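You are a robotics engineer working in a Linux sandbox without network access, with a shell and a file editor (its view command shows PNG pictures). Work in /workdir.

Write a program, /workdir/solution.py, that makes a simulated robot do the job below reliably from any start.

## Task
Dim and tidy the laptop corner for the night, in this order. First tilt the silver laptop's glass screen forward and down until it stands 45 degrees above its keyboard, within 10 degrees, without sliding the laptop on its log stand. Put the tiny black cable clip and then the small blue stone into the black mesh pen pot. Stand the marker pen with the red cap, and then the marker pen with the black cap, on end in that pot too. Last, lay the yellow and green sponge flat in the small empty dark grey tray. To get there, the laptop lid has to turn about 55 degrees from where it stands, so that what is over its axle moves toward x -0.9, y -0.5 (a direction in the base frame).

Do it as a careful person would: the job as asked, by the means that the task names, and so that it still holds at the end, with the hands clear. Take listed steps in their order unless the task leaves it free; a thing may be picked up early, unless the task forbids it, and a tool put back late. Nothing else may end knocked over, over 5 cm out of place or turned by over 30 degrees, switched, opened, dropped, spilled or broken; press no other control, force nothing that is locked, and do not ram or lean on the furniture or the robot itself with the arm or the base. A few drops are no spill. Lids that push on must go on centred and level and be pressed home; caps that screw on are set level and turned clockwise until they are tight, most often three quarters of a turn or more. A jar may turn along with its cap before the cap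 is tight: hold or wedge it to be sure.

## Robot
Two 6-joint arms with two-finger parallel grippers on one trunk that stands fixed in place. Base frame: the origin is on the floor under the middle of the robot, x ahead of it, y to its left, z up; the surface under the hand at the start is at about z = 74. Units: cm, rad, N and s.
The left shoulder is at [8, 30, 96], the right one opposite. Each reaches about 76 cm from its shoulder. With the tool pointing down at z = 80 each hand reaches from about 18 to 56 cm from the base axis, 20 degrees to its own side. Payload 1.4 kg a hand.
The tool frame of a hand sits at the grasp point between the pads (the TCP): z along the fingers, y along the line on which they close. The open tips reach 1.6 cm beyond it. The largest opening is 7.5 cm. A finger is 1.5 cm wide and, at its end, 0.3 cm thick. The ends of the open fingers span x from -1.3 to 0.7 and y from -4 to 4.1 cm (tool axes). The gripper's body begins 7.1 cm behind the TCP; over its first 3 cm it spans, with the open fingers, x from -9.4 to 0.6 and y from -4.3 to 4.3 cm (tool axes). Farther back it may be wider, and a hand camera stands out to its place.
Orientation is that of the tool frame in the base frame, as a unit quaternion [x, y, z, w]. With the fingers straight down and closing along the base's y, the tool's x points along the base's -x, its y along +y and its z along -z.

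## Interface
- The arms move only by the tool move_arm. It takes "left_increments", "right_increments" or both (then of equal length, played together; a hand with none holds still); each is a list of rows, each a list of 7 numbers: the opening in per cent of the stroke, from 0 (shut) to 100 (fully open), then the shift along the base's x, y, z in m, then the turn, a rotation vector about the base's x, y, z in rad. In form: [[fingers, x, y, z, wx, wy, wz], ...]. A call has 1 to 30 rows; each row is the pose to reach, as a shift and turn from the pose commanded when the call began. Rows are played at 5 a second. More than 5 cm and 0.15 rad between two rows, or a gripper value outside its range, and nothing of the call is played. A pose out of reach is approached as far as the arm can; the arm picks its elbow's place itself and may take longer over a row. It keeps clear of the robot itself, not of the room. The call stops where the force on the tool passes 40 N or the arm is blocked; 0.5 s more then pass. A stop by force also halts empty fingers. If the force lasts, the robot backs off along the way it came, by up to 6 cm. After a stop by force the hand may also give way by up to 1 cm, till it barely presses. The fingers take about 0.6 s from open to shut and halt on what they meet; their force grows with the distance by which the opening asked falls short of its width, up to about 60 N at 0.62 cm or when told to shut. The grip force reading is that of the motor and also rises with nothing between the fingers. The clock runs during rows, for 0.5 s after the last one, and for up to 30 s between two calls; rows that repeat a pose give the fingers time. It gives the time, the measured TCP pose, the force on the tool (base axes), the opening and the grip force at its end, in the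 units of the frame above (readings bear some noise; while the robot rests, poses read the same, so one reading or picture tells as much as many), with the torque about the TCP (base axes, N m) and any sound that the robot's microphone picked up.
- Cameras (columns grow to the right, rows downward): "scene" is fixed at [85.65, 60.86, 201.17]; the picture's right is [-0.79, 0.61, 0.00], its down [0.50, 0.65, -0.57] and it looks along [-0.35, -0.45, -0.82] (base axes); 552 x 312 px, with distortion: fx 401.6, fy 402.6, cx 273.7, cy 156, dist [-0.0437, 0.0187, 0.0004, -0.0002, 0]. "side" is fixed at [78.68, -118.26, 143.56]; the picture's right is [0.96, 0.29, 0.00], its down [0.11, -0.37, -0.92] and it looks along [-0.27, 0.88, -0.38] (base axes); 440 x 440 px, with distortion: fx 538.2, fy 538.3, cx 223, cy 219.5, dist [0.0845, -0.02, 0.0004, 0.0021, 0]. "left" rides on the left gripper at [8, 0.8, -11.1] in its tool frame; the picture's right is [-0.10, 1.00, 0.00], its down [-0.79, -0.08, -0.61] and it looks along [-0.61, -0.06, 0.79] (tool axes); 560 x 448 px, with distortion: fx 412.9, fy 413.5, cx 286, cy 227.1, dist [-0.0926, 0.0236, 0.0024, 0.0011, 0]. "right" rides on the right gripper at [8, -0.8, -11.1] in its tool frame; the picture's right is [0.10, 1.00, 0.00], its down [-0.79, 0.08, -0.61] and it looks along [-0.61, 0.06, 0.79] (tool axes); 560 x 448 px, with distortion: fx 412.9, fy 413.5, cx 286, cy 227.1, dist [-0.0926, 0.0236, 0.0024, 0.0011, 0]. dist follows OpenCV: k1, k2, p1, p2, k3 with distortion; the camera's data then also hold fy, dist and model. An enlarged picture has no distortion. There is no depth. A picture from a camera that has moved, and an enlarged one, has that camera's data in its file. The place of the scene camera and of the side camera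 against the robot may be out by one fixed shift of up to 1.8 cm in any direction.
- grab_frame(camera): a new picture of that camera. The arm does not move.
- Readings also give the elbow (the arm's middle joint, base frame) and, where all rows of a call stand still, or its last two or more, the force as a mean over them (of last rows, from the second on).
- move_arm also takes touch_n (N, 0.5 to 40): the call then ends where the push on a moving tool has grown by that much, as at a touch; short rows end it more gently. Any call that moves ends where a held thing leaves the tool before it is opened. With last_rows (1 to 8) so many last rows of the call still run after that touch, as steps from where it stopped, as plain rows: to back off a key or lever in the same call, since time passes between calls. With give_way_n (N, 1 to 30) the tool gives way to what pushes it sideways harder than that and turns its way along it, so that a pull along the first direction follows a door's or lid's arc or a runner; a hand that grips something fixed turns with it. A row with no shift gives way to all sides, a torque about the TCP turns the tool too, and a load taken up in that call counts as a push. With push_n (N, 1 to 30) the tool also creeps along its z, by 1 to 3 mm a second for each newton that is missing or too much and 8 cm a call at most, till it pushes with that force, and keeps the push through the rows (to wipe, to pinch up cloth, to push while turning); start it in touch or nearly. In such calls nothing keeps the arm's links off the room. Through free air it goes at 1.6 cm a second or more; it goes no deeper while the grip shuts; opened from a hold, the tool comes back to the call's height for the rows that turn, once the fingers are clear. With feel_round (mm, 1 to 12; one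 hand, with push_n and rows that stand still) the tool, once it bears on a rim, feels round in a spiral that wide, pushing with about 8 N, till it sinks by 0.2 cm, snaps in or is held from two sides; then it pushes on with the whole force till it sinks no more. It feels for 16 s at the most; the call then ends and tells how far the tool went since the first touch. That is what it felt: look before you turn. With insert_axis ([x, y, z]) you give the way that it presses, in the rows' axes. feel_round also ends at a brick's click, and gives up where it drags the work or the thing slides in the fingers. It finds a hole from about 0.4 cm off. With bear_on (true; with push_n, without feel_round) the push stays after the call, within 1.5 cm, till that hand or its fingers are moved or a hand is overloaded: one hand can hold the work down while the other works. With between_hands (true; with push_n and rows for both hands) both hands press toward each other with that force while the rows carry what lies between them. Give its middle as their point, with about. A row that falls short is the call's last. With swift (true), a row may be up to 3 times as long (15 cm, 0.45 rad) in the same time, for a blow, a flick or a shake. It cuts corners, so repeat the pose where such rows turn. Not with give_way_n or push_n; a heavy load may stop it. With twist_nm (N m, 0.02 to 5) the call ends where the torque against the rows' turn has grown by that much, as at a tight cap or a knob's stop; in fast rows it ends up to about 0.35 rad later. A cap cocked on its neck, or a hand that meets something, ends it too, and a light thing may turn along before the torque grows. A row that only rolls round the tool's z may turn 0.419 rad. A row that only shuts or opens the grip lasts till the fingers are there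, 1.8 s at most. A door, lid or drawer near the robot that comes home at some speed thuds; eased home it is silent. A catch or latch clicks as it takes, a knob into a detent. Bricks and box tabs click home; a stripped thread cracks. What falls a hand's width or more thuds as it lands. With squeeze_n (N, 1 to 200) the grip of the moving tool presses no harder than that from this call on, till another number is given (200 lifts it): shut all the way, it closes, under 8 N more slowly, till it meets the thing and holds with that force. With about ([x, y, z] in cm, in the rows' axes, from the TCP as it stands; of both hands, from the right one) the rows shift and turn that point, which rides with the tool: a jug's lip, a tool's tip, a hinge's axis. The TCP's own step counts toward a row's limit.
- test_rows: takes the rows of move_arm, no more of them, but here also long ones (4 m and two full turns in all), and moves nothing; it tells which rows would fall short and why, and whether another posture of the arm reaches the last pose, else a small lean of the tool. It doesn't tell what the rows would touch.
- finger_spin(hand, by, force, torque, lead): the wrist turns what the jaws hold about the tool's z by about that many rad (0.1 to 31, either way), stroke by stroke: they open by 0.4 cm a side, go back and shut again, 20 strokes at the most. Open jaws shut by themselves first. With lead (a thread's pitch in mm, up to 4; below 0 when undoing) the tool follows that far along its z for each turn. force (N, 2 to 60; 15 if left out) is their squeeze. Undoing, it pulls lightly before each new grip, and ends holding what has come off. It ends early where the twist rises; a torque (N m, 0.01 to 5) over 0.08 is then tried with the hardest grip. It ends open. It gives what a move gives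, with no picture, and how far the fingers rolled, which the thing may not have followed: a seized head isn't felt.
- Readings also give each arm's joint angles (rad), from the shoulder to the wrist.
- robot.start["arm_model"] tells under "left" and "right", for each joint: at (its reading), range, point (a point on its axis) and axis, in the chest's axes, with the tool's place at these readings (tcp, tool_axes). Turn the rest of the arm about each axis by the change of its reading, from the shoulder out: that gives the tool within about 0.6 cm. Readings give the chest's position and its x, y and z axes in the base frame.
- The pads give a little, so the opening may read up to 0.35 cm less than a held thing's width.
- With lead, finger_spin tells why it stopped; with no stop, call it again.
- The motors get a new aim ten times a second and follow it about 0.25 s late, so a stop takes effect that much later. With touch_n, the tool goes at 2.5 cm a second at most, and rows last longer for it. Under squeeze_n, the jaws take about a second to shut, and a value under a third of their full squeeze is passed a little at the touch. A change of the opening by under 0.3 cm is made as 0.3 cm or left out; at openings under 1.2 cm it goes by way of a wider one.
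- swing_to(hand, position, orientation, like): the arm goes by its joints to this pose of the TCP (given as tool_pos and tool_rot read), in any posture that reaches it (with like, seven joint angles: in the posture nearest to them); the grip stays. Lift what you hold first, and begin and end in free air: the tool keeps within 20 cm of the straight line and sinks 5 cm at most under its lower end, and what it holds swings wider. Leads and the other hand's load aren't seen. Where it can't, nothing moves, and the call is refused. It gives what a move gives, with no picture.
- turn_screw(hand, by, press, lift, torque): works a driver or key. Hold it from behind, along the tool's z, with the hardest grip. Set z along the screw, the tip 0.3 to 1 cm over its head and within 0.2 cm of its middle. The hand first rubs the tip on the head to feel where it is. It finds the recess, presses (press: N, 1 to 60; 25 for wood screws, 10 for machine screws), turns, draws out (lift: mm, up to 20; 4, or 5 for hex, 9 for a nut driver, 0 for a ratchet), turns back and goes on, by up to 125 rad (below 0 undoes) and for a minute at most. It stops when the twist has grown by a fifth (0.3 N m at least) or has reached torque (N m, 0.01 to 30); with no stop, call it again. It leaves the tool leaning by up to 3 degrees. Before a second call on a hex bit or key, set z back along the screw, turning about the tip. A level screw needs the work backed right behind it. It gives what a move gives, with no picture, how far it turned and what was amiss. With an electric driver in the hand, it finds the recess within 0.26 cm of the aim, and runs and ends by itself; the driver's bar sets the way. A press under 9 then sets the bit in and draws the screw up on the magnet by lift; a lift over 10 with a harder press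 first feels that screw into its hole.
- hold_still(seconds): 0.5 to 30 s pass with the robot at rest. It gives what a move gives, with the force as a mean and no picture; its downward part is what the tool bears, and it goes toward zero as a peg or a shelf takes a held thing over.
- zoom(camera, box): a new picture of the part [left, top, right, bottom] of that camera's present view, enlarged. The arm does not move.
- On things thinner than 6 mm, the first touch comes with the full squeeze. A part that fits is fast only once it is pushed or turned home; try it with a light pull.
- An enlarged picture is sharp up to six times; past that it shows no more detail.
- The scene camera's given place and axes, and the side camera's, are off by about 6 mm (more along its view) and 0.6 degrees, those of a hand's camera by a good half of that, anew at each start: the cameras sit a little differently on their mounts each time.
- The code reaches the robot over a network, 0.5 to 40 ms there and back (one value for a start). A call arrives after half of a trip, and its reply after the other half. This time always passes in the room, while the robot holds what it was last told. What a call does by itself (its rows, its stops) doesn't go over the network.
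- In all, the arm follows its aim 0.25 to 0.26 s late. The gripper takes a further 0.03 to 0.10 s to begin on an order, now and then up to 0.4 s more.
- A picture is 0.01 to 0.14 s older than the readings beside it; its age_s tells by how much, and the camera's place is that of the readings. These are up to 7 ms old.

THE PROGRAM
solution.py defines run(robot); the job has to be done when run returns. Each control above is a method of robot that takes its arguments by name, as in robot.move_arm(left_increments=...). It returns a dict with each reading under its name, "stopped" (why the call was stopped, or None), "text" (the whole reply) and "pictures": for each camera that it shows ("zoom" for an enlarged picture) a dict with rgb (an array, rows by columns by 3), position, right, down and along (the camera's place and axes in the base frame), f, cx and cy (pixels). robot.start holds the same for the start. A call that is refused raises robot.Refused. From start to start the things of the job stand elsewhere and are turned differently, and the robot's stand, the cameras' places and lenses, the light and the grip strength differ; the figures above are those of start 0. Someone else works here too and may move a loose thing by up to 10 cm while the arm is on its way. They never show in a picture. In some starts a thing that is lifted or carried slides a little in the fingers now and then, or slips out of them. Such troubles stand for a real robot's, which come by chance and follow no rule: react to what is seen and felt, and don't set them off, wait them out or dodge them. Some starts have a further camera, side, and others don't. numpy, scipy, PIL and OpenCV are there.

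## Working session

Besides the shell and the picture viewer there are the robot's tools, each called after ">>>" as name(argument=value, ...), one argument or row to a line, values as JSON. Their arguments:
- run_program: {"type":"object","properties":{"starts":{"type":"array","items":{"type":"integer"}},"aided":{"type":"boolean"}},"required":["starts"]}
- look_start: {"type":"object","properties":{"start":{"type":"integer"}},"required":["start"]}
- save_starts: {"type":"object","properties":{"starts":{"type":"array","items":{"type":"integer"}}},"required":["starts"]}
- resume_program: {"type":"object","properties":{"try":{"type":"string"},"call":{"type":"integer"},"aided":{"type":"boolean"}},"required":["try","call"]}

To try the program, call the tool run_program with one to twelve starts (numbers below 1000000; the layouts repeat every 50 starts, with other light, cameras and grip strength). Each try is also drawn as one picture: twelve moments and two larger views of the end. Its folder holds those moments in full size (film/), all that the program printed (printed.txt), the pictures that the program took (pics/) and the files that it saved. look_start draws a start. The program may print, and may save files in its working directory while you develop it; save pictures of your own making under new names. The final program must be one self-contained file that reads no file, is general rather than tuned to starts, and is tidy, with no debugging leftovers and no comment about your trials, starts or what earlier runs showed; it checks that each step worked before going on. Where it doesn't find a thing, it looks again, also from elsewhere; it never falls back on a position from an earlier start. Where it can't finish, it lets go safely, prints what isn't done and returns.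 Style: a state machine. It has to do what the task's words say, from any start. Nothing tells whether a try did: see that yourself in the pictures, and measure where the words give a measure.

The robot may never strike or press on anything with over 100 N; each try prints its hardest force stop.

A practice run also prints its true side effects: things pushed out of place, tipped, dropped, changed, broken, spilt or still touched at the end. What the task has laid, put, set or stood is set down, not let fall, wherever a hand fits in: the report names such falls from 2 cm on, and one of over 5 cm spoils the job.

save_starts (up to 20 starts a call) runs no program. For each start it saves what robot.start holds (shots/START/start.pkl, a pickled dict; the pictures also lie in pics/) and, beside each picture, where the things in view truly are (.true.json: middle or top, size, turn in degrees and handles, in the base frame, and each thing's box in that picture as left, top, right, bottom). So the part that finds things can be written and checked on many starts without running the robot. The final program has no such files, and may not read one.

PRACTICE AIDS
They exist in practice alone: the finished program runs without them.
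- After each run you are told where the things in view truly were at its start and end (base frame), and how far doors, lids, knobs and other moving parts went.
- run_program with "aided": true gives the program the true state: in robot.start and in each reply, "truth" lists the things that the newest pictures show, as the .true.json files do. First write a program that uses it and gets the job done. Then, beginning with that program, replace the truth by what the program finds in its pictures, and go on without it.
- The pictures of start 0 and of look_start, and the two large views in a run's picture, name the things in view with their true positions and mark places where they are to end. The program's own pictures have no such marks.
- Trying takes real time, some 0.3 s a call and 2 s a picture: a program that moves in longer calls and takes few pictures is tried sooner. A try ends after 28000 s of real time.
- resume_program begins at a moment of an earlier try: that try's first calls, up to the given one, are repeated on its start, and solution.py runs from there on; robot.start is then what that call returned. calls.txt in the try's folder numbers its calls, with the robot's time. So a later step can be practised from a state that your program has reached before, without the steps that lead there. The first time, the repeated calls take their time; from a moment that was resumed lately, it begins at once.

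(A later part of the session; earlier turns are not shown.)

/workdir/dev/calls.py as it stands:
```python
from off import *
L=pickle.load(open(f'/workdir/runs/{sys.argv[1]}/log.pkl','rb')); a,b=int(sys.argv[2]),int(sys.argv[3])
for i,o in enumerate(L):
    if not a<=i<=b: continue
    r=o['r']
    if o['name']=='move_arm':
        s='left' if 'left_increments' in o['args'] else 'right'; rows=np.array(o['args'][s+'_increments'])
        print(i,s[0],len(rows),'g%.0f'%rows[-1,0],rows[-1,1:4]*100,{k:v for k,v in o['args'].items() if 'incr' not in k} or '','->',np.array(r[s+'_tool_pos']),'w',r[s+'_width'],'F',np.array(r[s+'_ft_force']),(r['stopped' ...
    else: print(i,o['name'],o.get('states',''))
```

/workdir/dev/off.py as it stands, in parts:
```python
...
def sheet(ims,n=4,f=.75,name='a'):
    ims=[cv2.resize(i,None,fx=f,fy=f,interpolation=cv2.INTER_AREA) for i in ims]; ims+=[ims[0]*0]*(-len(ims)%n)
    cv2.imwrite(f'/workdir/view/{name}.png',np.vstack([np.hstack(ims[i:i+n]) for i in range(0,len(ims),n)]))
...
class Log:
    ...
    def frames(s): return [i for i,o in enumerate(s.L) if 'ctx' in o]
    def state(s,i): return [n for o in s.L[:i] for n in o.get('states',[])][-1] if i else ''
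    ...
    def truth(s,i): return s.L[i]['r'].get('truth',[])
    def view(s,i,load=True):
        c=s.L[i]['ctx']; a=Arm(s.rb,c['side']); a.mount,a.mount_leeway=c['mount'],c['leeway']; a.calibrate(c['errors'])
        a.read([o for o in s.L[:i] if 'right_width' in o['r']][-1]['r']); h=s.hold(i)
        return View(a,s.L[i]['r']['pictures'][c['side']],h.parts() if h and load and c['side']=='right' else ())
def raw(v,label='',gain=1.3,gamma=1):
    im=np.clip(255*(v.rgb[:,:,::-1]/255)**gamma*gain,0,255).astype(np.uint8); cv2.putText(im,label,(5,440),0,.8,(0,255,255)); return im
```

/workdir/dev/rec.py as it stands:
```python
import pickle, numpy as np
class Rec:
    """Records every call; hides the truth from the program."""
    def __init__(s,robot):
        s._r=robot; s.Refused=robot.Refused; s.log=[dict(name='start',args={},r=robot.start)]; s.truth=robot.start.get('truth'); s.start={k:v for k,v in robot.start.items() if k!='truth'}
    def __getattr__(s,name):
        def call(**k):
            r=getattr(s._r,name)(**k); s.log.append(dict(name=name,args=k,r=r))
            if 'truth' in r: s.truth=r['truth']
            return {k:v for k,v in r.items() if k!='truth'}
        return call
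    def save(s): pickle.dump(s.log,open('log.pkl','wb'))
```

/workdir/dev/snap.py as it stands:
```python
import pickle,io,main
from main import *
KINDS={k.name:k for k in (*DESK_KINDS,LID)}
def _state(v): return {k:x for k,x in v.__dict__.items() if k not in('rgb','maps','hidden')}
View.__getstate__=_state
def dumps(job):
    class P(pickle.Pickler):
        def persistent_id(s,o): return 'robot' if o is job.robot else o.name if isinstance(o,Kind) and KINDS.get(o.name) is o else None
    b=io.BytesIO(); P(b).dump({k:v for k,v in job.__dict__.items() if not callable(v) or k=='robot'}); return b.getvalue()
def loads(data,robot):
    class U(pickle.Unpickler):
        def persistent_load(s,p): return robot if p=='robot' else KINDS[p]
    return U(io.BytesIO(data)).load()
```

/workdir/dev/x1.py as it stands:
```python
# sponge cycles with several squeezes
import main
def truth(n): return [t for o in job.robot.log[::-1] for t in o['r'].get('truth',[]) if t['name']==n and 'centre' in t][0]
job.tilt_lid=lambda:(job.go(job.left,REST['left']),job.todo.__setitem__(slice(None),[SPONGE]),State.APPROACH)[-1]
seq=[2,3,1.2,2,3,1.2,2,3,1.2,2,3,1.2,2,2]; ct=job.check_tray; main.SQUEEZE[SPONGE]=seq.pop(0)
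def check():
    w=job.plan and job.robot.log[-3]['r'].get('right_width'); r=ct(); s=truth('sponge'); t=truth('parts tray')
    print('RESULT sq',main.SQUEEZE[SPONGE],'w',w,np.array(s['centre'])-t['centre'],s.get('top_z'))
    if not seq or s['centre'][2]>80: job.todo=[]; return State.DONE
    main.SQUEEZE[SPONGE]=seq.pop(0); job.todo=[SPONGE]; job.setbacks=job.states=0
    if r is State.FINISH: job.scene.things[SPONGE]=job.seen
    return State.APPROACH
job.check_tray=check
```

```bash
cd /workdir; cat src/p1_geometry.py src/p2_arm.py; cat dev/off.py; ls runs/036_start1 runs/036_start1/pics | head -30; tail -12 runs/036_start1/trace.txt | grep laid
```

```text
"""Dim and tidy the laptop corner for the night.

The left hand tilts the laptop's lid. The right hand then puts the clip and the stone into the
pen pot, stands the two markers in it and lays the sponge in the tray.

Things are found by fitting their outlines in the pictures of the hand cameras. All pictures are
adjusted together with the errors of the arms' joints, so the arms calibrate themselves as they
look. A state machine (class Job) runs the steps and checks each before it goes on.

Lengths are in cm, angles in rad; a pose is a 4 x 4 matrix in the base frame.
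"""
from contextlib import suppress
from dataclasses import dataclass, replace
from enum import Enum, auto
from functools import lru_cache
from itertools import chain, islice, product

import cv2
import numpy as np
from scipy import fft
from scipy.optimize import least_squares
from scipy.spatial.transform import Rotation

DEG = np.pi / 180
UP = np.array([0.0, 0.0, 1.0])
DESK = 74.0


# --------------------------------------------------------------------------------- geometry

def turn(x=0.0, y=0.0, z=0.0):
    """The pose that turns by this rotation vector."""
    pose = np.eye(4)
    pose[:3, :3] = cv2.Rodrigues(np.array([x, y, z], float))[0]
    return pose


def shift(x=0.0, y=0.0, z=0.0):
    """The pose that shifts by this vector."""
    pose = np.eye(4)
    pose[:3, 3] = x, y, z
    return pose


def apply(pose, points):
    return np.asarray(points, float) @ pose[:3, :3].T + pose[:3, 3]


def invert(pose):
    back = np.eye(4)
    back[:3, :3] = pose[:3, :3].T
    back[:3, 3] = -pose[:3, 3] @ pose[:3, :3]
    return back


def placed(pose, point, at=(0, 0, 0)):
    """The pose with the same orientation whose local point `at` lies on `point`."""
    return shift(*(point - apply(pose, at))) @ pose


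def difference(start, end):
    """The shift and the rotation vector, in base axes, that lead from one pose to another."""
    rotation = Rotation.from_matrix(end[:3, :3] @ start[:3, :3].T)
    return np.r_[end[:3, 3] - start[:3, 3], rotation.as_rotvec()]


def moved(pose, step):
    """The pose after such a shift and rotation vector."""
    return placed(turn(*step[3:]) @ pose, pose[:3, 3] + step[:3])


def wrapped(angle, period=2 * np.pi):
    return (angle + period / 2) % period - period / 2


def toward(heading):
    return np.array([np.cos(heading), np.sin(heading), 0.0])


def derivative(pose_of, values):
    """How a pose shifts and turns with each of the values that it depends on (6 x n)."""
    pose, step = pose_of(values), 1e-3
    columns = [difference(pose, pose_of(values + step * unit)) for unit in np.eye(len(values))]
    return np.array(columns).T / step


def pointing(heading, tilt=0.0, roll=0.0):
    """Fingers down, then tilted toward a heading, then rolled about their own direction."""
    return turn(z=heading) @ turn(y=np.pi - tilt) @ turn(z=roll)


def slab(length, width, radius, bottom, top, x=0.0, steps=4):
    """The corner points of a box with rounded upright edges."""
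    ring = [(x + sx * (length / 2 - radius) + radius * np.cos(angle),
             sy * (width / 2 - radius) + radius * np.sin(angle))
            for quarter, (sx, sy) in enumerate(((1, 1), (-1, 1), (-1, -1), (1, -1)))
            for angle in (quarter + np.linspace(0, 1, steps)) * np.pi / 2]
    return np.array([(*point, z) for z in (bottom, top) for point in ring])


def disc(radius, bottom, top):
    return slab(2 * radius, 2 * radius, radius, bottom, top, steps=8)


def ring(radius, count, height=0.0):
    """Evenly spread points on a level circle."""
    angles = np.linspace(0, 2 * np.pi, count, endpoint=False)
    return np.c_[radius * np.cos(angles), radius * np.sin(angles), np.full(count, height)]


def rod(start, end, radius, height):
    """Points round both ends of a cylinder that lies along x."""
    angles = np.linspace(0, 2 * np.pi, 16, endpoint=False)
    return np.array([(x, radius * np.cos(a), height + radius * np.sin(a))
                     for x in (start, end) for a in angles])


# ------------------------------------------------------------------------------------- arms

UPPER_ARM, FOREARM, WRIST, ELBOW_BEND = 26.4, 25.22, 7.39, 0.2402
WRIST_TO_TCP = np.array([4.36, 0.0, 16.65])
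JOINT_LOW = np.array([-2.5, -1.45, 0.36, -1.49, -1.49, -2.03])
JOINT_HIGH = np.array([2.5, 2.0, 2.95, 1.49, 1.49, 2.03])
STRETCHED = 0.62                     # with the elbow straighter than this, the hand strays by centimetres
STROKE = 7.5
TOUCH = 18.0                         # N; the joints' friction alone reads nearly as much
TIP = 1.6
# Sections through a finger in tool axes: z, x of its hollow edge, thickness. Its straight edge
# lies at FINGER_EDGE.
FINGER = ((TIP, -0.75, 0.3), (0.5, -1.7, 0.6), (-1.5, -3.4, 1.0), (-3.5, -5.5, 1.6),
          (-4.6, -7.2, 2.0), (-5.4, -9.7, 2.4), (-7.1, -9.7, 2.5))
FINGER_EDGE = 0.7

# How far an arm may be expected to differ from its readings.
JOINT_OFFSET = np.array([0.6, 0.6, 0.6, 2.5, 2.5, 2.5]) * DEG
JOINT_SAG = np.array([0.0, 0.005, 0.008, 0.03, 0.03, 0.0]) * DEG      # per cm of the hand's lever
JOINT_PLAY = 0.15 * DEG
BASE_SHIFT, MOUNT_TURN, MOUNT_SHIFT = 0.5, 0.4 * DEG, 0.4
ARM_ERRORS = 21
JOINT_LAG = np.array([0.2, 0.6, 0.38, 0.32, 0.28, 0.25]) * DEG         # how far friction holds a joint back


@lru_cache(maxsize=None)
def hand_spheres(width, sign):
    """Spheres (x, y, z, radius) in tool axes that fill the fingers, the gripper's body and its camera."""
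    heights, edges, thicknesses = np.array(FINGER[::-1]).T
    spheres = []
    for z in (1.35, 0.6, -0.3, -1.3, -2.5, -3.8, -5.0, -6.3):
        edge, radius = np.interp(z, heights, edges), np.interp(z, heights, thicknesses) / 2
        across = np.linspace(edge + radius, FINGER_EDGE - radius, int((FINGER_EDGE - edge) / 1.8) + 2)
        spheres += [(x, side * (width / 2 + radius), z, radius) for x in across for side in (-1, 1)]
    spheres += [(x, y, -8.6, 1.7) for x in (-8, -5.6, -3.2, -0.8) for y in (-3, 0, 3)]
    spheres += [(-WRIST_TO_TCP[0], 0, z, 3.6) for z in (-12, -15)]
    spheres += [(x, -0.8 * sign, -12.6, 1.2) for x in (0, 2.5, 5)] + [(8.3, -0.8 * sign, -12.9, 2.1)]
    return np.array(spheres)


class Setback(Exception):
    """A step did not go as planned; the state machine decides what to do about it."""


class Cornered(Setback):
    """No clear way leads to a pose."""


class Obstructed(Setback):
    """A move was stopped by a force."""


class Arm:
    """One arm: its kinematics, corrected by the errors found so far, and its moves."""

    def __init__(self, robot, side):
        self.robot, self.side = robot, side
        self.sign = 1 if side == "right" else -1
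        self.base = np.array([6.0, -30.0 * self.sign, 96.0])
        self.errors = np.zeros(ARM_ERRORS)
        self.opening = STROKE
        self.lag = np.zeros(6)
        self.read(robot.start)
        self.home = self.joints
        self.home_place = self.nominal(self.home)[:3, 3]
        picture = robot.start["pictures"][side]
        camera = shift(*picture["position"])
        axes = np.array([picture["right"], picture["down"], picture["along"]]).T
        camera[:3, :3] = Rotation.from_matrix(axes).as_matrix()
        self.mount = invert(self.nominal(self.home)) @ camera
        self.lens = np.array([[picture["f"], 0, picture["cx"]],
                              [0, picture.get("fy", picture["f"]), picture["cy"]], [0, 0, 1]])
        self.picture_size = picture["rgb"].shape[:2]
        self.mount_leeway = MOUNT_SHIFT
        self.base_shift = np.zeros(3)
        self.desk_colour = np.array([140.0, 138.0, 128.0])

    def read(self, reply):
        angles = reply[self.side + "_joint angles"]
        self.joints = np.array([self.sign * angles[0], angles[1], angles[3], angles[4],
                                self.sign * (angles[5] - np.pi / 2), self.sign * angles[6]])
        self.width = reply[self.side + "_width"]
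        self.time = reply["time"]

    def links(self, joints):
        """The frames of the six joints by the drawing, from the shoulder out."""
        pan = shift(*self.base) @ turn(z=joints[0])
        shoulder = pan @ shift(x=2.0) @ turn(y=joints[1])
        elbow = shoulder @ shift(z=UPPER_ARM) @ turn(y=joints[2] - ELBOW_BEND)
        pitch = elbow @ shift(z=FOREARM) @ turn(y=joints[3] + ELBOW_BEND)
        yaw = pitch @ shift(z=WRIST) @ turn(x=joints[4])
        return pan, shoulder, elbow, pitch, yaw, yaw @ turn(z=joints[5])

    def nominal(self, joints):
        """The tool's pose by the drawing, as the robot reads it."""
        return self.links(joints)[-1] @ shift(*WRIST_TO_TCP)

    def slack(self, joints, errors):
        """By how much the joints truly differ from their readings."""
        links = self.links(joints)
        hand = apply(links[-1], (0, 0, 8))
        levers = np.zeros(6)
        for index, axis in ((1, 1), (2, 1), (3, 1), (4, 0)):
            (ax, ay), (dx, dy) = links[index][:2, axis], hand[:2] - links[index][:2, 3]
            levers[index] = ay * dx - ax * dy
        return JOINT_OFFSET * errors[:6] + JOINT_SAG * levers * errors[6:12]

    def drift(self, errors):
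        """The shift of the whole arm; its readings are about right in the home pose."""
        home = self.nominal(self.home + self.slack(self.home, errors))[:3, 3]
        return self.home_place - home + BASE_SHIFT * errors[12:15]

    def calibrate(self, errors):
        self.errors, self.base_shift = errors, self.drift(errors)

    def tool(self, joints=None, play=0.0, errors=None):
        """The tool's true pose at these readings (the present ones if none are given)."""
        joints = self.joints if joints is None else joints
        drift = self.base_shift if errors is None else self.drift(errors)
        slack = self.slack(joints, self.errors if errors is None else errors)
        return shift(*drift) @ self.nominal(joints + slack + JOINT_PLAY * play)

    def camera_mount(self, errors=None):
        """The camera's true pose in tool axes."""
        errors = self.errors if errors is None else errors
        return shift(*self.mount_leeway * errors[18:21]) @ turn(*MOUNT_TURN * errors[15:18]) @ self.mount

    def solve(self, pose):
        """The readings at which the tool truly has this pose, or None if it is out of reach."""
        wrist = apply(pose, -WRIST_TO_TCP) - self.base - self.base_shift
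        pan = np.arctan2(wrist[1], wrist[0])
        axes = turn(z=-pan) @ pose
        pitch = np.arctan2(axes[0, 2], axes[2, 2]) % (2 * np.pi)
        out = np.hypot(wrist[0], wrist[1]) - 2.0 - WRIST * np.sin(pitch)
        high = wrist[2] - WRIST * np.cos(pitch)
        cosine = (out ** 2 + high ** 2 - UPPER_ARM ** 2 - FOREARM ** 2) / (2 * UPPER_ARM * FOREARM)
        if abs(cosine) > 1:
            return None
        bend = np.arccos(cosine)
        lift = np.arctan2(out, high) - np.arctan2(FOREARM * np.sin(bend), UPPER_ARM + FOREARM * cosine)
        joints = np.array([pan, lift, bend + ELBOW_BEND, pitch - lift - bend - ELBOW_BEND,
                           -np.arcsin(np.clip(axes[1, 2], -1, 1)), np.arctan2(axes[1, 0], axes[1, 1])])
        if np.any(joints < JOINT_LOW - 0.15) or np.any(joints > JOINT_HIGH + 0.15):
            return None
        joints = joints - self.slack(joints, self.errors)
        return joints if np.all(joints > JOINT_LOW) and np.all(joints < JOINT_HIGH) else None

    def skin(self, joints, width):
        """Spheres (x, y, z, radius) that fill the hand, from the fingertips back, and the forearm."""
        links = self.links(joints + self.slack(joints, self.errors))
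        hand = hand_spheres(round(width, 1), self.sign)
        tool = links[-1] @ shift(*WRIST_TO_TCP)
        elbow, wrist = links[2][:3, 3], links[3][:3, 3]
        forearm = [links[4][:3, 3], *np.linspace(wrist, elbow, 6)]
        return np.r_[np.c_[apply(tool, hand[:, :3]) + self.base_shift, hand[:, 3]],
                     np.c_[forearm + self.base_shift, np.full(len(forearm), 4.0)]]

    def straight(self, start, end):
        """The joint path of a straight move between two poses, or None if it is out of reach."""
        step = difference(start, end)
        count = int(max(np.linalg.norm(step[:3]) / 2.5, np.linalg.norm(step[3:]) / 0.1)) + 1
        path = [self.solve(moved(start, step * k / count)) for k in range(1, count + 1)]
        return None if any(joints is None for joints in path) else path

    def subdivide(self, start, path, pace):
        """The joint path in steps that move the tool by no more than `pace` each."""
        steps = []
        for end in path:
            probes = [self.nominal(start + t * (end - start)) for t in np.linspace(0, 1, 5)]
            moves = np.array([difference(a, b) for a, b in zip(probes, probes[1:])]) * 4
            count = int(max(np.linalg.norm(moves[:, :3], axis=1).max() / pace,
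                            np.linalg.norm(moves[:, 3:], axis=1).max() / 0.1, np.abs(end - start).max() / 0.12)) + 1
            steps += [start + (end - start) * k / count for k in range(1, count + 1)]
            start = end
        return steps

    def play(self, poses, **options):
        """One call of move_arm through these poses of the drawing."""
        here = self.nominal(self.joints)
        rows = [[100 * self.opening / STROKE, *difference(here, pose) * [.01, .01, .01, 1, 1, 1]]
                for pose in poses]
        reply = self.robot.move_arm(**{self.side + "_increments": np.array(rows).tolist()}, **options)
        self.read(reply)
        if reply["stopped"]:
            raise (Obstructed if "force" in reply["stopped"] else Setback)(reply["stopped"])

    def follow(self, path, pace=3.0, **options):
        """Moves along a joint path, each joint led by as much as it lags. It eases into the end and waits
        there till the arm has come to rest."""
        while path:
            steps = self.subdivide(self.joints, path, pace)
            steps, path = [self.joints] + steps[:26], steps[26:]
            lags = [self.lag]
            for step in np.diff(steps, axis=0):
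                lags.append(np.clip(lags[-1] + 6 * step, -JOINT_LAG, JOINT_LAG))
            aims = np.array(steps) + [lags[1], *lags[1:]] - self.lag
            self.lag = lags[-1]
            self.play([self.nominal(aim) for aim in (*aims[:-1], 0.3 * aims[-2] + 0.7 * aims[-1], *[aims[-1]] * 3)], **options)
            if min(joints[2] for joints in steps) < STRETCHED + 0.05:
                self.read(self.robot.hold_still(seconds=1.5))

    def slide(self, pose, within=None, pace=2.5, **options):
        """Moves the tool straight to a pose and, if asked, corrects it till it is within so many cm."""
        for _ in range(4 if within else 1):
            path = self.straight(self.tool(), pose)
            if path is None:
                raise Setback("a pose is out of reach")
            self.follow(path, pace, **options)
            if within and np.linalg.norm(self.tool()[:3, 3] - pose[:3, 3]) < within:
                return

    def lower(self, pose, within=0.3, pace=1.2):
        """Slides gently to a pose and tells by how much it fell short. Where something is in the way,
        it takes back the strain that the soft joints have built up."""
        strain, short = np.zeros(6), 1.7
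        for _ in range(4):
            try:
                self.slide(pose, pace=pace, touch_n=TOUCH)
                strain += difference(self.tool(), pose)
            except Obstructed:
                strain[:] = 0
            before, short = short, np.linalg.norm(self.tool()[:3, 3] - pose[:3, 3])
            if short < within or short > max(0.6, before - 0.2):
                break
        if short > max(within, 0.6):
            self.slide(moved(self.tool(), -0.7 * strain))
        return short

    def descend(self, poses, within=0.2):
        """Lowers through these poses, each of which corrects the error at the one before, and tells by how
        much it fell short of the last."""
        if all(self.lower(pose, within=0.9, pace=1.6) < 0.9 for pose in poses[:-1]):
            return self.lower(poses[-1], within)
        return max(1.0, np.linalg.norm(self.tool()[:3, 3] - poses[-1][:3, 3]))

    def grip(self, opening, **options):
        self.opening = float(np.clip(opening, 0, STROKE))
        self.play([self.nominal(self.joints)] * 4, **options)


import sys,pickle,time,json; sys.path[:0]=['/workdir','/workdir/dev']
from main import *
import main
from e2 import things
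np.set_printoptions(precision=2,suppress=True,linewidth=170)
class R: pass
NAMES={CLIP:'cable clip',STONE:'blue stone',RED_MARKER:'marker pen',BLACK_MARKER:'marker pen',SPONGE:'sponge',TRAY:'parts tray',POT:'pen pot'}
def true_things(truth):
    T=things(truth); o={}
    for K in DESK_KINDS:
        tt=[t for t in T if t[0]==NAMES[K]]
        if tt: t=tt[-1] if K is BLACK_MARKER else tt[0]; o[K]=Thing(K,(*t[1],DESK,t[2],0))
    for t in truth:
        if t['name']=='laptop lid': o[LID]=Thing(LID,(*t['pivot'],np.radians(210),np.radians(t['now'])))
    return o
def load(d):
    L=pickle.load(open(f'/workdir/runs/{d}/log.pkl','rb')); rb=R(); rb.start=L[0]['r']; return L,{s:Arm(rb,s) for s in('right','left')}
def views(L,arms):
    for o in L[1:]:
        if o['name']=='move_arm':
            for a in arms.values(): a.read(o['r'])
        if o['name']=='grab_frame' and o['args']['camera'] in arms:
            s=o['args']['camera']; yield View(arms[s],o['r']['pictures'][s])
def draw(v,ths,label=''):
    im=np.clip(v.rgb[:,:,::-1]*1.3,0,255).astype(np.uint8); im[v.hidden>0]//=2
    for t in ths:
        for p in [x.points for x in t.kind.parts]: cv2.polylines(im,[(hull(v.project(apply(t.pose,p)))*16).astype(np.int32)],True,(0,255,255),1,cv2.LINE_AA,4)
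    cv2.putText(im,label,(5,440),0,.8,(0,255,255)); return im
def sheet(ims,n=4,f=.75,name='a'):
    ims=[cv2.resize(i,None,fx=f,fy=f,interpolation=cv2.INTER_AREA) for i in ims]; ims+=[ims[0]*0]*(-len(ims)%n)
    cv2.imwrite(f'/workdir/view/{name}.png',np.vstack([np.hstack(ims[i:i+n]) for i in range(0,len(ims),n)]))
def crop(v,t,half,size=280,reach=4,gain=1.6):
    u=v.project(t.state[:3]+[0,0,t.kind.size[2]/2]); h=half*413/np.linalg.norm(t.state[:3]-v.camera[:3,3]); k=size/2/h
    M=np.array([[k,0,size/2-k*u[0]],[0,k,size/2-k*u[1]]]); im=np.clip(v.rgb[:,:,::-1]*gain,0,255).astype(np.uint8); im[v.hidden>0]//=2
    im=cv2.warpAffine(im,M,(size,size),flags=cv2.INTER_CUBIC); f=lambda p:p@M[:,:2].T+M[:,2]
    for p in [x.points for x in t.kind.parts]: cv2.polylines(im,[(hull(f(v.project(apply(t.pose,p))))*16).astype(np.int32)],True,(0,255,255),1,cv2.LINE_AA,4)
    for p in f(v.outline(t,reach).pixels): cv2.circle(im,tuple(p.round().astype(int).tolist()),2,(0,0,255),-1)
    c=v.colours(t); cv2.putText(im,f'{match(t,[v]):.2f} c{c.mean() if len(c) else 0:.2f}',(3,14),0,.5,(255,0,255)); return im
def calibrated(d,n=8):
    """views calibrated on the true things"""
    L,arms=load(d); T=true_things(L[0]['r']['truth']); S=Scene(list(arms.values())); g=views(L,arms); V=[next(g) for _ in range(n)]
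    S.survey(V)
    for t in T.values(): t.leeway=np.array([.05,.05,.03,.01,1e-3])
    for it in range(3):
        for v in V:
            v.outlines={}; v.reset()
            for K in DESK_KINDS:
                s=refine(T[K].copy(),[v],(10,6,4),NEARBY)
                if match(s,[v])>.45: v.outlines[T[K]]=v.outline(s,3)
        S.adjust()
    return S,T,V

def shot_truth(st):
    import glob
    best=[]
    for f in sorted(glob.glob(f'/workdir/shots/{st}/pics/*.true.json')):
        for t in json.load(open(f))['things']:
            key=(t['name'],str(t.get('centre',t.get('top'))))
            if key not in [k for k,_ in best]: best.append((key,t))
    sc=json.load(open(f'/workdir/shots/{st}/pics/000_scene.true.json'))['things']
    keys=[(t['name'],str(t.get('centre',t.get('top')))) for t in sc]
    return sc+[t for k,t in best if k not in keys]
KINDS={k.name:k for k in (*DESK_KINDS,LID)}
class Log:
    def __init__(s,d):
        s.L=pickle.load(open(f'/workdir/runs/{d}/log.pkl','rb')); s.rb=R(); s.rb.start=s.L[0]['r']
        if 'origin' in s.L[0]: s.rb.start=pickle.load(open(f'/workdir/runs/{d}/start.pkl','rb')); s.base=s.L[0]['origin'][1]
    def frames(s): return [i for i,o in enumerate(s.L) if 'ctx' in o]
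    def state(s,i): return [n for o in s.L[:i] for n in o.get('states',[])][-1] if i else ''
    def hold(s,i):
        h=s.L[i]['ctx']['hold']; return h and Hold(KINDS[h[0]],*h[1:])
    def things(s,i): return {KINDS[k]:Thing(KINDS[k],v) for k,v in s.L[i]['ctx']['things'].items()}
    def truth(s,i): return s.L[i]['r'].get('truth',[])
    def view(s,i,load=True):
        c=s.L[i]['ctx']; a=Arm(s.rb,c['side']); a.mount,a.mount_leeway=c['mount'],c['leeway']; a.calibrate(c['errors'])
        a.read([o for o in s.L[:i] if 'right_width' in o['r']][-1]['r']); h=s.hold(i)
        return View(a,s.L[i]['r']['pictures'][c['side']],h.parts() if h and load and c['side']=='right' else ())
def raw(v,label='',gain=1.3,gamma=1):
    im=np.clip(255*(v.rgb[:,:,::-1]/255)**gamma*gain,0,255).astype(np.uint8); cv2.putText(im,label,(5,440),0,.8,(0,255,255)); return im
runs/036_start1:
calls.txt
film
film.png
log.pkl
pics
printed.txt
snaps.pkl
solution.py
start.pkl
trace.txt

runs/036_start1/pics:
000_left.json
000_left.png
000_right.json
000_right.png
000_scene.json
000_scene.png
000_side.json
000_side.png
003_right.json
003_right.png
006_right.json
006_right.png
008_right.json
008_right.png
011_right.json
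011_right.png
013_right.json
[158 t436] approach [162 t449] grasp [167 t460] aim [169 t464] lay laid 0.52 [ 0.42  0.25  3.28  1.83 -0.07] laid 0.45 [-0.38  0.58  0.86  1.88  0.03] [179 t482] check_tray laid 0.2 [-0.39 -0.42 -1.08  1.65 -0.1 ] laid 0.19 [-0.41 -0.38 -1.05  1.65 -0.09] Setback in CHECK_TRAY: the sponge does not show in the tray
```

```bash
cd /workdir/dev; python3 calls.py 036_start1 158 185; cat > t80.py <<'E'
from off import *
run=sys.argv[1]; a,b=int(sys.argv[2]),int(sys.argv[3])
G=Log(run); ims=[]
for i in G.frames():
    if a<=i<=b:
        v=G.view(i); ims.append(raw(v,f'{i} {G.state(i)}',1.4))
        for t in G.truth(i):
            if t['name'] in sys.argv[4:]: print(i,{k:t[k] for k in t if k not in('box',)})
sheet(ims,3,.75)
E
python3 t80.py 036_start1 158 188 sponge "parts tray"
```

```text
158 grab_frame ['approach']
159 r 28 g100 [-12.57  -6.09  -6.14]  -> [ 37.81 -17.02  84.48] w 7.5 F [ 3.9  2.  -0.1]  
160 grab_frame 
161 r 5 g100 [-0.16  2.56 -1.42]  -> [ 37.53 -14.53  83.56] w 7.5 F [-3.2 -1.3  0.6]  
162 grab_frame ['grasp']
163 r 6 g100 [-0.56 -0.06 -2.38] {'touch_n': 18.0} -> [ 37.28 -14.23  81.47] w 7.5 F [ 0.  -1.2  1.6]  
164 r 6 g100 [ 0.19 -0.21 -1.84] {'touch_n': 18.0} -> [ 37.39 -14.42  79.71] w 7.5 F [-1.1  0.4  1.8]  
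165 r 6 g100 [-0.08  0.28 -2.29] {'touch_n': 18.0} -> [ 37.26 -14.3   77.33] w 7.5 F [ 0.1 -0.5  1.6]  
166 r 4 g0 [0. 0. 0.] {'squeeze_n': 2} -> [ 37.21 -14.31  77.2 ] w 6.05 F [-1.9 -1.   1. ]  
167 r 10 g0 [ 0.77 -0.2   7.27]  -> [ 37.61 -14.46  83.64] w 6.05 F [ 0.   0.1 -2.3]  ['aim']
168 r 13 g0 [  7.12 -22.74   7.32]  -> [ 45.13 -37.11  91.71] w 6.05 F [2.3 0.2 1. ]  
169 grab_frame ['lay']
170 r 10 g0 [11.1   6.58 -8.11]  -> [ 56.12 -30.56  83.8 ] w 6.05 F [-6.6 -1.1 -1. ]  
171 r 6 g0 [ 0.05 -0.48 -2.14] {'touch_n': 18.0} -> [ 56.11 -30.85  81.82] w 6.05 F [-5.3  0.3  1. ]  
172 r 5 g0 [ 0.1   0.5  -1.23] {'touch_n': 18.0} -> [ 56.45 -30.58  80.75] w 6.05 F [-0.6  0.   1. ]  
173 r 5 g0 [-0.25 -0.44 -1.46] {'touch_n': 18.0} -> [ 56.26 -30.91  79.1 ] w 6.05 F [-1.8 -0.4  2. ]  
174 r 6 g0 [-0.01  0.73 -1.53] {'touch_n': 18.0} -> [ 56.27 -30.54  77.71] w 6.05 F [-0.4 -0.2  0.4]  
175 r 6 g0 [0.47 0.01 2.24]  -> [ 56.29 -30.51  78.58] w 6.05 F [-2.7 -0.1 -1. ]  
176 r 4 g100 [0. 0. 0.]  -> [ 56.34 -30.49  78.62] w 7.45 F [-2.2 -0.7 -0.9]  
177 r 6 g100 [-0.01 -0.    2.8 ]  -> [ 56.18 -30.49  81.  ] w 7.45 F [ 1.7 -0.7 -2.3]  
178 grab_frame 
179 r 6 g100 [ 0.08 -0.47  2.72]  -> [ 56.44 -30.66  84.14] w 7.45 F [ 6.7  0.6 -0.4]  ['check_tray']
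180 r 19 g100 [-5.28 -0.32  4.33]  -> [ 51.24 -30.94  88.57] w 7.45 F [ 7.  -0.9 -0.1]  
181 grab_frame 
182 r 10 g100 [-3.16  4.94 -2.5 ]  -> [ 48.14 -26.3   86.11] w 7.45 F [3.9 0.3 0.1]  
183 grab_frame ['recover', 'search']
184 r 19 g100 [-16.37 -18.75  12.19]  -> [ 31.86 -44.79  98.13] w 7.45 F [ 0.4  1.4 -1.7]  
185 grab_frame 
158 {'name': 'sponge', 'centre': [37.8, -14.9, 75.6], 'corners': [[41.1, -19.2, 74.3], [40.5, -10.3, 75.7], [34.5, -10.6, 74.3], [35.1, -19.6, 74.3]], 'top_z': 77.2}
158 {'name': 'parts tray', 'top': [56.6, -30.5, 74.3], 'size': [12.0, 7.6], 'yaw': -97.0}
160 {'name': 'sponge', 'centre': [37.8, -14.9, 75.6], 'corners': [[41.1, -19.2, 74.3], [40.5, -10.3, 75.7], [34.5, -10.6, 74.3], [35.1, -19.6, 74.3]], 'top_z': 77.2}
160 {'name': 'parts tray', 'top': [56.6, -30.5, 74.3], 'size': [12.0, 7.6], 'yaw': -97.0}
160 {'name': 'parts tray', 'centre': [56.6, -30.5, 74.8], 'size': [13.0, 8.5, 1.6], 'yaw': -97.0, 'tilt': 0, 'foot_top_z': [74.0, 75.6]}
162 {'name': 'sponge', 'centre': [37.8, -14.9, 75.6], 'corners': [[41.1, -19.2, 74.3], [40.5, -10.3, 75.7], [34.5, -10.6, 74.3], [35.1, -19.6, 74.3]], 'top_z': 77.2}
162 {'name': 'parts tray', 'top': [56.6, -30.5, 74.3], 'size': [12.0, 7.6], 'yaw': -97.0}
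162 {'name': 'parts tray', 'centre': [56.6, -30.5, 74.8], 'size': [13.0, 8.5, 1.6], 'yaw': -97.0, 'tilt': 0, 'foot_top_z': [74.0, 75.6]}
169 {'name': 'sponge', 'centre': [45.1, -36.5, 90.1], 'corners': [[48.7, -32.5, 88.9], [42.8, -31.7, 88.9], [41.5, -40.6, 91.2], [47.4, -41.4, 91.3]], 'top_z': 91.8}
169 {'name': 'parts tray', 'top': [56.6, -30.5, 74.3], 'size': [12.0, 7.6], 'yaw': -97.0}
169 {'name': 'parts tray', 'centre': [56.6, -30.5, 74.8], 'size': [13.0, 8.5, 1.6], 'yaw': -97.0, 'tilt': 0, 'foot_top_z': [74.0, 75.6]}
178 {'name': 'sponge', 'centre': [56.4, -31.4, 79.1], 'corners': [[60.2, -35.4, 80.0], [58.6, -26.3, 78.4], [52.7, -27.4, 78.1], [54.3, -36.5, 79.7]], 'top_z': 81.2}
178 {'name': 'parts tray', 'top': [56.6, -30.5, 74.3], 'size': [12.0, 7.6], 'yaw': -97.0}
178 {'name': 'parts tray', 'centre': [56.6, -30.5, 74.8], 'size': [13.0, 8.5, 1.6], 'yaw': -97.0, 'tilt': 0, 'foot_top_z': [74.0, 75.6]}
181 {'name': 'sponge', 'centre': [50.4, -30.1, 76.7], 'corners': [[55.2, -32.8, 76.8], [54.9, -26.9, 76.5], [45.6, -27.3, 76.7], [45.9, -33.3, 76.9]], 'top_z': 79.5}
181 {'name': 'parts tray', 'top': [56.6, -30.5, 74.3], 'size': [12.0, 7.6], 'yaw': -97.0}
181 {'name': 'parts tray', 'centre': [56.6, -30.5, 74.8], 'size': [13.0, 8.5, 1.6], 'yaw': -97.0, 'tilt': 0, 'foot_top_z': [74.0, 75.6]}
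183 {'name': 'sponge', 'centre': [50.4, -30.1, 76.7], 'corners': [[55.2, -32.8, 76.8], [54.9, -26.9, 76.5], [45.6, -27.3, 76.7], [45.9, -33.3, 76.9]], 'top_z': 79.5}
183 {'name': 'parts tray', 'top': [56.6, -30.5, 74.3], 'size': [12.0, 7.6], 'yaw': -97.0}
183 {'name': 'parts tray', 'centre': [56.6, -30.5, 74.8], 'size': [13.0, 8.5, 1.6], 'yaw': -97.0, 'tilt': 0, 'foot_top_z': [74.0, 75.6]}
185 {'name': 'sponge', 'centre': [50.4, -30.1, 76.7], 'corners': [[55.2, -32.8, 76.8], [54.9, -26.9, 76.5], [45.6, -27.3, 76.7], [45.9, -33.3, 76.9]], 'top_z': 79.5}
185 {'name': 'parts tray', 'top': [56.6, -30.5, 74.3], 'size': [12.0, 7.6], 'yaw': -97.0}
187 {'name': 'sponge', 'centre': [50.4, -30.1, 76.7], 'corners': [[55.2, -32.8, 76.8], [54.9, -26.9, 76.5], [45.6, -27.3, 76.7], [45.9, -33.3, 76.9]], 'top_z': 79.5}
187 {'name': 'parts tray', 'top': [56.6, -30.5, 74.3], 'size': [12.0, 7.6], 'yaw': -97.0}
```

View /workdir/view/a.png

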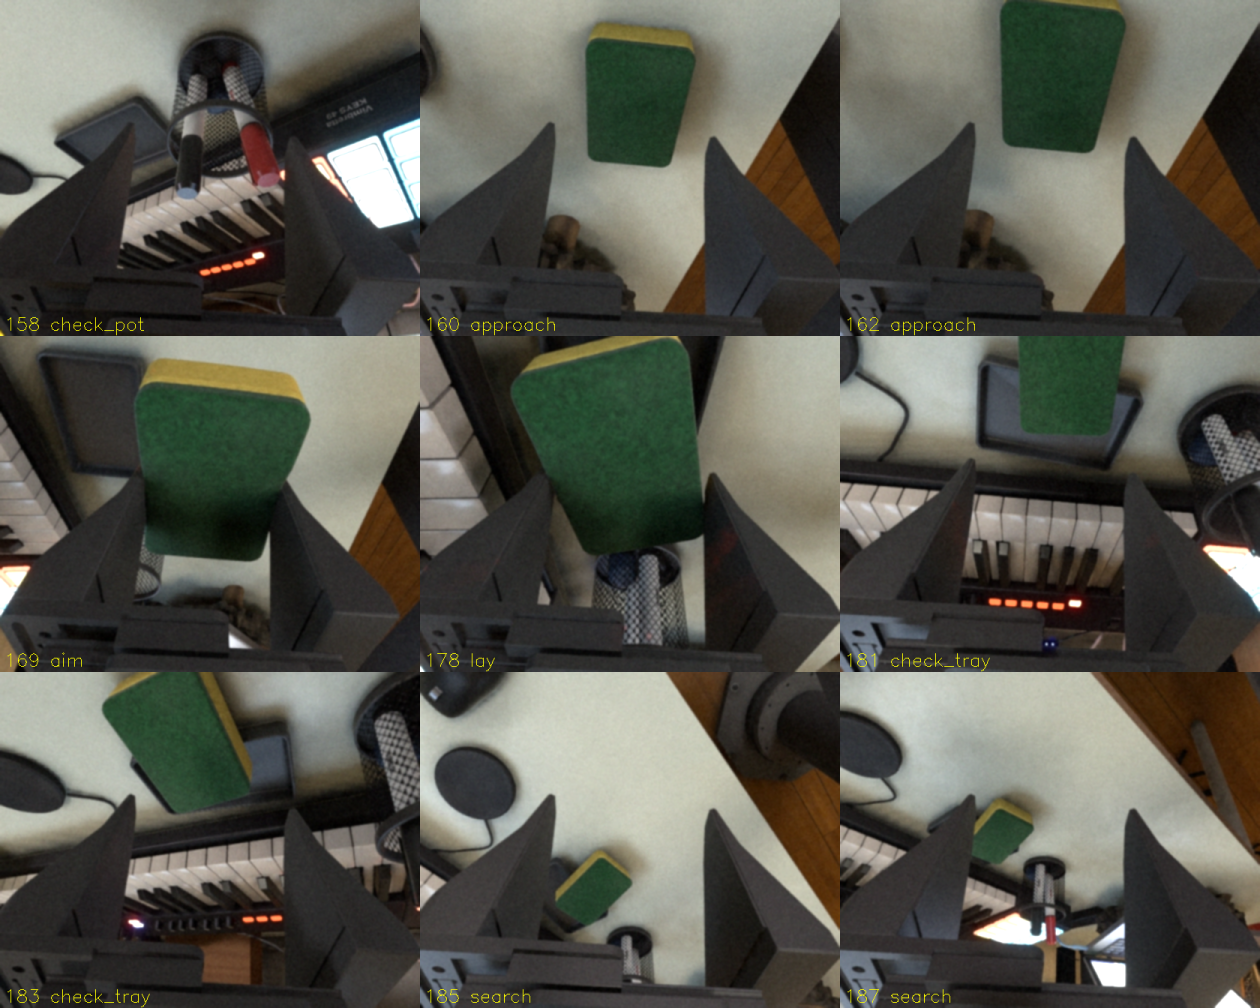

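```bash
cd /workdir; for f in runs/02[3-9]*/trace.txt runs/03*/trace.txt; do r=$(dirname $f | xargs basename); l=$(grep -o "lay .*" $f | grep -v "^lay the" | sed 's/\[[0-9]* t[0-9]*\]//g' | cut -c1-200 | tr '\n' '|'); [ -n "$l" ] && echo "$r $l"; done | sed 's/  */ /g' | cut -c1-170; grep -l "hangs" runs/*/trace.txt
```

```text
026_start10 lay laid 0.97 [ 0.01 0.01 0.42 1.58 -0.01] check_tray laid 0.98 [0. 0.29 0.25 1.58 0.05] sponge [4.96 3.44] [ 0.18 0.12 -0.02 0. 0. ]|
026_start27 lay laid 0.98 [-0.1 0.04 0.47 1.56 -0. ] check_tray laid 0.89 [-0.02 -0.12 0.38 1.55 0.02] sponge [5.17 3.38] [ 0.18 0.2 -0.02 -0. 0. ]|
026_start30 lay laid 0.98 [ 0.01 -0.15 0.48 1.54 -0. ] check_tray laid 0.75 [ 0.12 -0.3 -0.01 1.54 0.01] sponge [5.01 3.66] [-0.03 -0.12 0.03 0.02 -0. ]|
026_start32 lay laid 0.98 [ 0.06 -0.02 0.48 1.55 0. ] check_tray laid 0.96 [-0.1 -0.25 0.44 1.55 0.05] sponge [4.9 3.41] [-0.01 -0.16 0.22 -0. 0. ]|
026_start33 lay laid 0.99 [-0.34 0.38 0.37 1.56 0. ] check_tray laid 0.94 [-0.38 0.15 0.24 1.55 0.02] sponge [5.52 3.53] [ 0.35 0.1 -0.01 0.01 0. ]|
026_start7 lay laid 0.99 [-0.09 -0.08 0.55 1.56 -0. ] check_tray laid 0.81 [-0.28 -0.09 0.3 1.56 0.03] sponge [5.06 3.7 ] [ 0.15 -0.28 0.18 -0. -0. ]|
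027_start13 lay laid 0.98 [ 0.03 0.08 0.54 1.57 -0. ] check_tray laid 0.91 [-0.26 0.27 0.4 1.58 0.05] sponge [4.98 3.58] [-0.16 -0.06 0.23 -0. -0. ]|
027_start22 lay laid 0.97 [-0.03 0.18 0.46 1.56 -0.01] check_tray laid 0.92 [-0.08 0.27 0.29 1.56 0.04] sponge [4.88 3.53] [ 0.16 0.16 0.02 0. -0. ]|
027_start38 lay laid 0.96 [ 0.16 -0.15 0.46 1.62 -0.04] check_tray laid 0.78 [0.1 0.19 0.49 1.62 0.01] sponge [5.07 3.65] [ 0.45 -0.04 0.25 0.03 -0. ]|
027_start5 lay laid 0.99 [-0.03 0.12 0.54 1.56 -0. ] check_tray laid 0.97 [ 0.01 -0.08 0.29 1.56 0.02] sponge [5.52 3.76] [ 0.68 0.3 -0.2 0.01 -0. ]|
027_start8 lay laid 0.98 [ 0.08 -0.02 0.46 1.58 0.01] check_tray laid 0.94 [0.07 0.16 0.26 1.58 0.02] sponge [4.82 3.31] [ 0. 0.16 -0.17 0.01 0. ]|
032_start11 lay laid 0.98 [-0.33 -0.04 0.59 1.58 0. ] check_tray laid 0.82 [-0.18 -0.44 0.27 1.57 0.02] sponge [5.16 3.41] [-0.01 -0.04 0.03 -0.01 0. ]|
032_start17 lay laid 0.97 [ 0.06 -0.11 0.38 1.53 -0.02] check_tray laid 0.97 [0.08 0.04 0.2 1.54 0.02] sponge [4.89 3.51] [ 0.02 0.11 0.03 0. -0. ]|
032_start21 lay laid 0.97 [-0.03 -0.02 0.46 1.56 0.02] check_tray laid 0.9 [-0.04 -0.21 0.28 1.56 0.05] sponge [4.87 3.41] [ 0.08 -0.1 0.05 -0. -0. ]|
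032_start28 lay laid 0.99 [-0.03 0.15 0.49 1.56 0.01] check_tray laid 0.96 [-0.04 0.09 0.35 1.56 0.04] sponge [4.81 3.56] [0.21 0.04 0.14 0. 0. ]|
032_start6 lay laid 0.98 [-0.08 -0.19 0.41 1.56 -0.01] check_tray laid 0.93 [-0.05 -0.07 0.25 1.55 0.02] sponge [5.07 3.47] [-0.15 0.17 0.07 0.02 0. ]|
034_start24 lay laid 0.98 [-0.14 -0.07 0.65 1.55 -0. ] check_tray laid 0.91 [-0.07 0.17 0.3 1.55 0.01] sponge [5.02 3.86] [ 0.48 -0.06 -0.06 0. 0. ]|
034_start25 lay laid 0.97 [ 0.01 -0.35 0.49 1.54 -0.02] check_tray laid 0.89 [-0.25 -0.13 0.56 1.55 0.04] sponge [5.13 3.79] [ 0.11 0.1 0.19 0.03 -0. ]|
034_start26 lay laid 0.98 [-0.1 -0.08 0.61 1.55 -0.01] check_tray laid 0.91 [-0.21 0.22 0.38 1.55 0.03] sponge [5.01 3.71] [ 0.18 0.07 -0.09 0. -0. ]|
034_start29 lay laid 0.98 [-0.07 -0.08 0.48 1.58 -0.01] check_tray laid 0.95 [-0.2 -0.08 0.27 1.58 0.03] sponge [4.94 3.73] [ 0.16 -0.08 0.1 -0.03 -0. ]|
035_start31 lay laid 0.98 [-0.18 0.11 0.55 1.56 -0.02] check_tray laid 0.82 [ 0.01 0.14 0.17 1.56 -0. ] sponge [4.88 3.5 ] [0.11 0.16 0.11 0.02 0. ]|
035_start34 lay laid 0.97 [-0.3 0.22 0.56 1.59 0.01] check_tray laid 0.91 [-0.15 -0. 0.22 1.59 0.02] sponge [4.82 3.39] [-0.16 0.02 0.04 0. -0. ]|
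035_start35 lay laid 0.98 [-0.02 0.08 0.55 1.56 0. ] check_tray laid 0.81 [-0.1 -0. 0.27 1.58 0.01] sponge [4.87 3.56] [-0.38 0.11 0.01 0.01 -0. ]|
035_start36 lay laid 0.99 [ 0.07 0.3 0.64 1.55 -0.01] check_tray laid 0.75 [ 0.06 0.28 0.28 1.55 -0. ] sponge [5.06 3.56] [ 0.28 -0.08 -0.08 -0.02 -0. ]|
035_start37 lay laid 0.94 [ 0.2 0.03 0.51 1.55 -0.04] check_tray laid 0.91 [-0.19 0.1 0.42 1.55 0.05] sponge [5.01 3.98] [0.25 0.38 0.04 0.04 0. ]|
035_start39 lay laid 0.92 [-0.17 -0.15 0.54 1.55 -0.05] check_tray laid 0.91 [-0.49 0.02 0.26 1.55 0.06] sponge [4.92 3.67] [-0.15 0.12 0.1 0.01 -0. ]|
036_start0 lay laid 0.96 [-0.38 -0.24 0.62 1.54 -0.01] check_tray laid 0.97 [-0.38 -0.01 0.34 1.55 0.03] sponge [4.85 3.68] [-0.05 0.06 -0.04 0.01 0. ]|
036_start1 lay laid 0.52 [ 0.42 0.25 3.28 1.83 -0.07] laid 0.45 [-0.38 0.58 0.86 1.88 0.03] check_tray laid 0.2 [-0.39 -0.42 -1.08 1.65 -0.1 ] laid 0.19 [-0.41 -0.38 -1.0
036_start12 lay laid 0.97 [ 0. 0.08 0.61 1.59 -0.03] check_tray laid 0.83 [-0.08 0.14 0.2 1.59 0.03] sponge [4.85 3.7 ] [ 0.27 0.16 -0.08 -0.01 0. ]|
036_start36 lay laid 0.99 [-0.14 0.18 0.59 1.55 -0. ] check_tray laid 0.94 [-0.06 0.36 0.34 1.55 -0. ] sponge [4.95 3.61] [ 0.22 0.11 0.07 -0.01 0. ]|
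036_start4 lay laid 0.98 [-0.08 -0.29 0.56 1.55 -0.01] check_tray laid 0.81 [-0.16 -0.01 0.57 1.55 -0.01] sponge [4.96 3.75] [ 0.22 -0.21 0.2 -0. 0. ]|
036_start53 lay laid 0.99 [-0.16 -0. 0.63 1.6 0. ] check_tray laid 0.95 [ 0.01 -0.09 0.09 1.59 -0.02] sponge [4.84 3.56] [ 0.17 -0.05 -0.16 -0. 0. ]|
```

```bash
cd /workdir; cat dev/wrap.py; cat build.sh; ls dev/*.py | tr '\n' ' '; ls runs | grep -E "^0(18|19|20|21|22)"
```

```text
import sys,time,traceback,pickle,os,json,zlib; sys.path[:0]=['/workdir','/workdir/dev']
import numpy as np, main
from main import *
from rec import Rec
import snap
np.set_printoptions(precision=2,suppress=True,linewidth=170)
RESUME=None
STOP=None
EXP=None
def run(robot):
    import resource; print({k:v for k,v in os.environ.items() if 'THREAD' in k},cv2.getNumThreads()); cv2.setNumThreads(1); R=Rec(robot); t0=time.process_time(); first=None
    if RESUME:
        first,data=pickle.load(open(f'/workdir/runs/{RESUME[0]}/snaps.pkl','rb'))[RESUME[1]][0]
        job=Job.__new__(Job); R.log[0]['origin']=RESUME
        job.__dict__.update(Job(Rec(type('R',(),dict(Refused=robot.Refused,start=pickle.load(open(f'/workdir/runs/{RESUME[0]}/start.pkl','rb')))))).__dict__)
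        job.__dict__.update(snap.loads(zlib.decompress(data),R)); job.survey=lambda:State[(RESUME[2] or first).upper()]
        for v in job.scene.views: v.maps={}
        R.log[0]['r']={**{k:v for k,v in pickle.load(open(f'/workdir/runs/{RESUME[0]}/start.pkl','rb')).items() if k=='pictures'},**R.log[0]['r']}
        pickle.dump(pickle.load(open(f'/workdir/runs/{RESUME[0]}/start.pkl','rb')),open('start.pkl','wb'))
    else: job=Job(R); pickle.dump(robot.start,open('start.pkl','wb'))
    snaps={}; base=RESUME[1] if RESUME else 0
    def traced(name):
        f=getattr(job,name)
        def g():
            if name==STOP or STOP=='sponge' and job.todo[:1]==[SPONGE]: job.todo=[]; return State.DONE
            print(f'[{base+len(R.log)-1} t{job.right.time:.0f}] {name}',end=' ' if QUIET else '\n')
            snaps.setdefault(base+len(R.log)-1,[]).append((name,zlib.compress(snap.dumps(job),1)))
            R.log[-1].setdefault('states',[]).append(name); return f()
        setattr(job,name,g)
    QUIET=True
    for s in State:
        if s is not State.DONE: traced(s.name.lower())
    look=job.look
    def look2(arm):
        v=look(arm); h=job.hold
        R.log[-1]['ctx']=dict(side=arm.side,errors=arm.errors.copy(),mount=arm.mount,leeway=arm.mount_leeway,hold=h and (h.kind.name,h.pose,h.foot,h.width),tool=job.right.tool(),rwidth=job.right.width,watching=bool(job.watching),things={k.name:t.state.copy() for k,t in job.scene.things.items()})
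        return v
    job.look=look2
    if EXP: exec(open("/workdir/dev/"+EXP).read(),dict(globals(),job=job))
    out=sys.stdout; sys.stdout=open('trace.txt','w')
    try: job.run()
    except Exception: print(traceback.format_exc())
    finally: sys.stdout.close(); sys.stdout=out; print(''.join(l[l.find('Setback'):] if 'Setback' in l else l for l in open('trace.txt') if 'Setback' in l or 'Not done' in l or 'Error' in l),end=''); print('cpu',round(time.process_time()-t0),'calls',len(R.log),'MB',resource.getrusage(0).ru_maxrss>>10); R.save(); pickle.dump(snaps,open('snaps.pkl','wb'))
#!/bin/sh
# ./build.sh [final | RUN CALL [STATE]]   (EXP=x1.py STOP=approach in the environment)
cd /workdir; cat src/p*.py > main.py; python3 -c "import ast;ast.parse(open('main.py').read())"
if [ "$1" = final ]; then cp main.py solution.py; exit; fi
cp dev/wrap.py solution.py
if [ -n "$2" ]; then sed -i "s/^RESUME=None/RESUME=('$1',$2,'$3')/" solution.py; fi
if [ -n "$EXP" ]; then sed -i "s/^EXP=None/EXP='$EXP'/" solution.py; fi
if [ -n "$STOP" ]; then sed -i "s/^STOP=None/STOP='$STOP'/" solution.py; fi
dev/calls.py dev/e0.py dev/e1.py dev/e2.py dev/e3.py dev/e4.py dev/e5.py dev/ed.py dev/ev.py dev/fl.py dev/lib.py dev/off.py dev/pics.py dev/rec.py dev/snap.py dev/summ.py dev/t1.py dev/t10.py dev/t11.py dev/t12.py dev/t13.py dev/t14.py dev/t15.py dev/t16.py dev/t17.py dev/t18.py dev/t19.py dev/t2.py dev/t20.py dev/t21.py dev/t22.py dev/t23.py dev/t24.py dev/t25.py dev/t26.py dev/t27.py dev/t28.py dev/t29.py dev/t3.py dev/t30.py dev/t31.py dev/t32.py dev/t33.py dev/t34.py dev/t35.py dev/t36.py dev/t37.py dev/t38.py dev/t39.py dev/t4.py dev/t40.py dev/t41.py dev/t42.py dev/t43.py dev/t44.py dev/t45.py dev/t46.py dev/t47.py dev/t48.py dev/t49.py dev/t5.py dev/t50.py dev/t51.py dev/t52.py dev/t53.py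 dev/t54.py dev/t55.py dev/t56.py dev/t6.py dev/t60.py dev/t61.py dev/t62.py dev/t63.py dev/t64.py dev/t65.py dev/t66.py dev/t67.py dev/t68.py dev/t69.py dev/t7.py dev/t70.py dev/t8.py dev/t80.py dev/t9.py dev/tr.py dev/vis.py dev/wrap.py dev/x1.py dev/x2.py dev/x3.py dev/x4.py 018_start4
019_start4
020_start62
021_start62
022_start62
```

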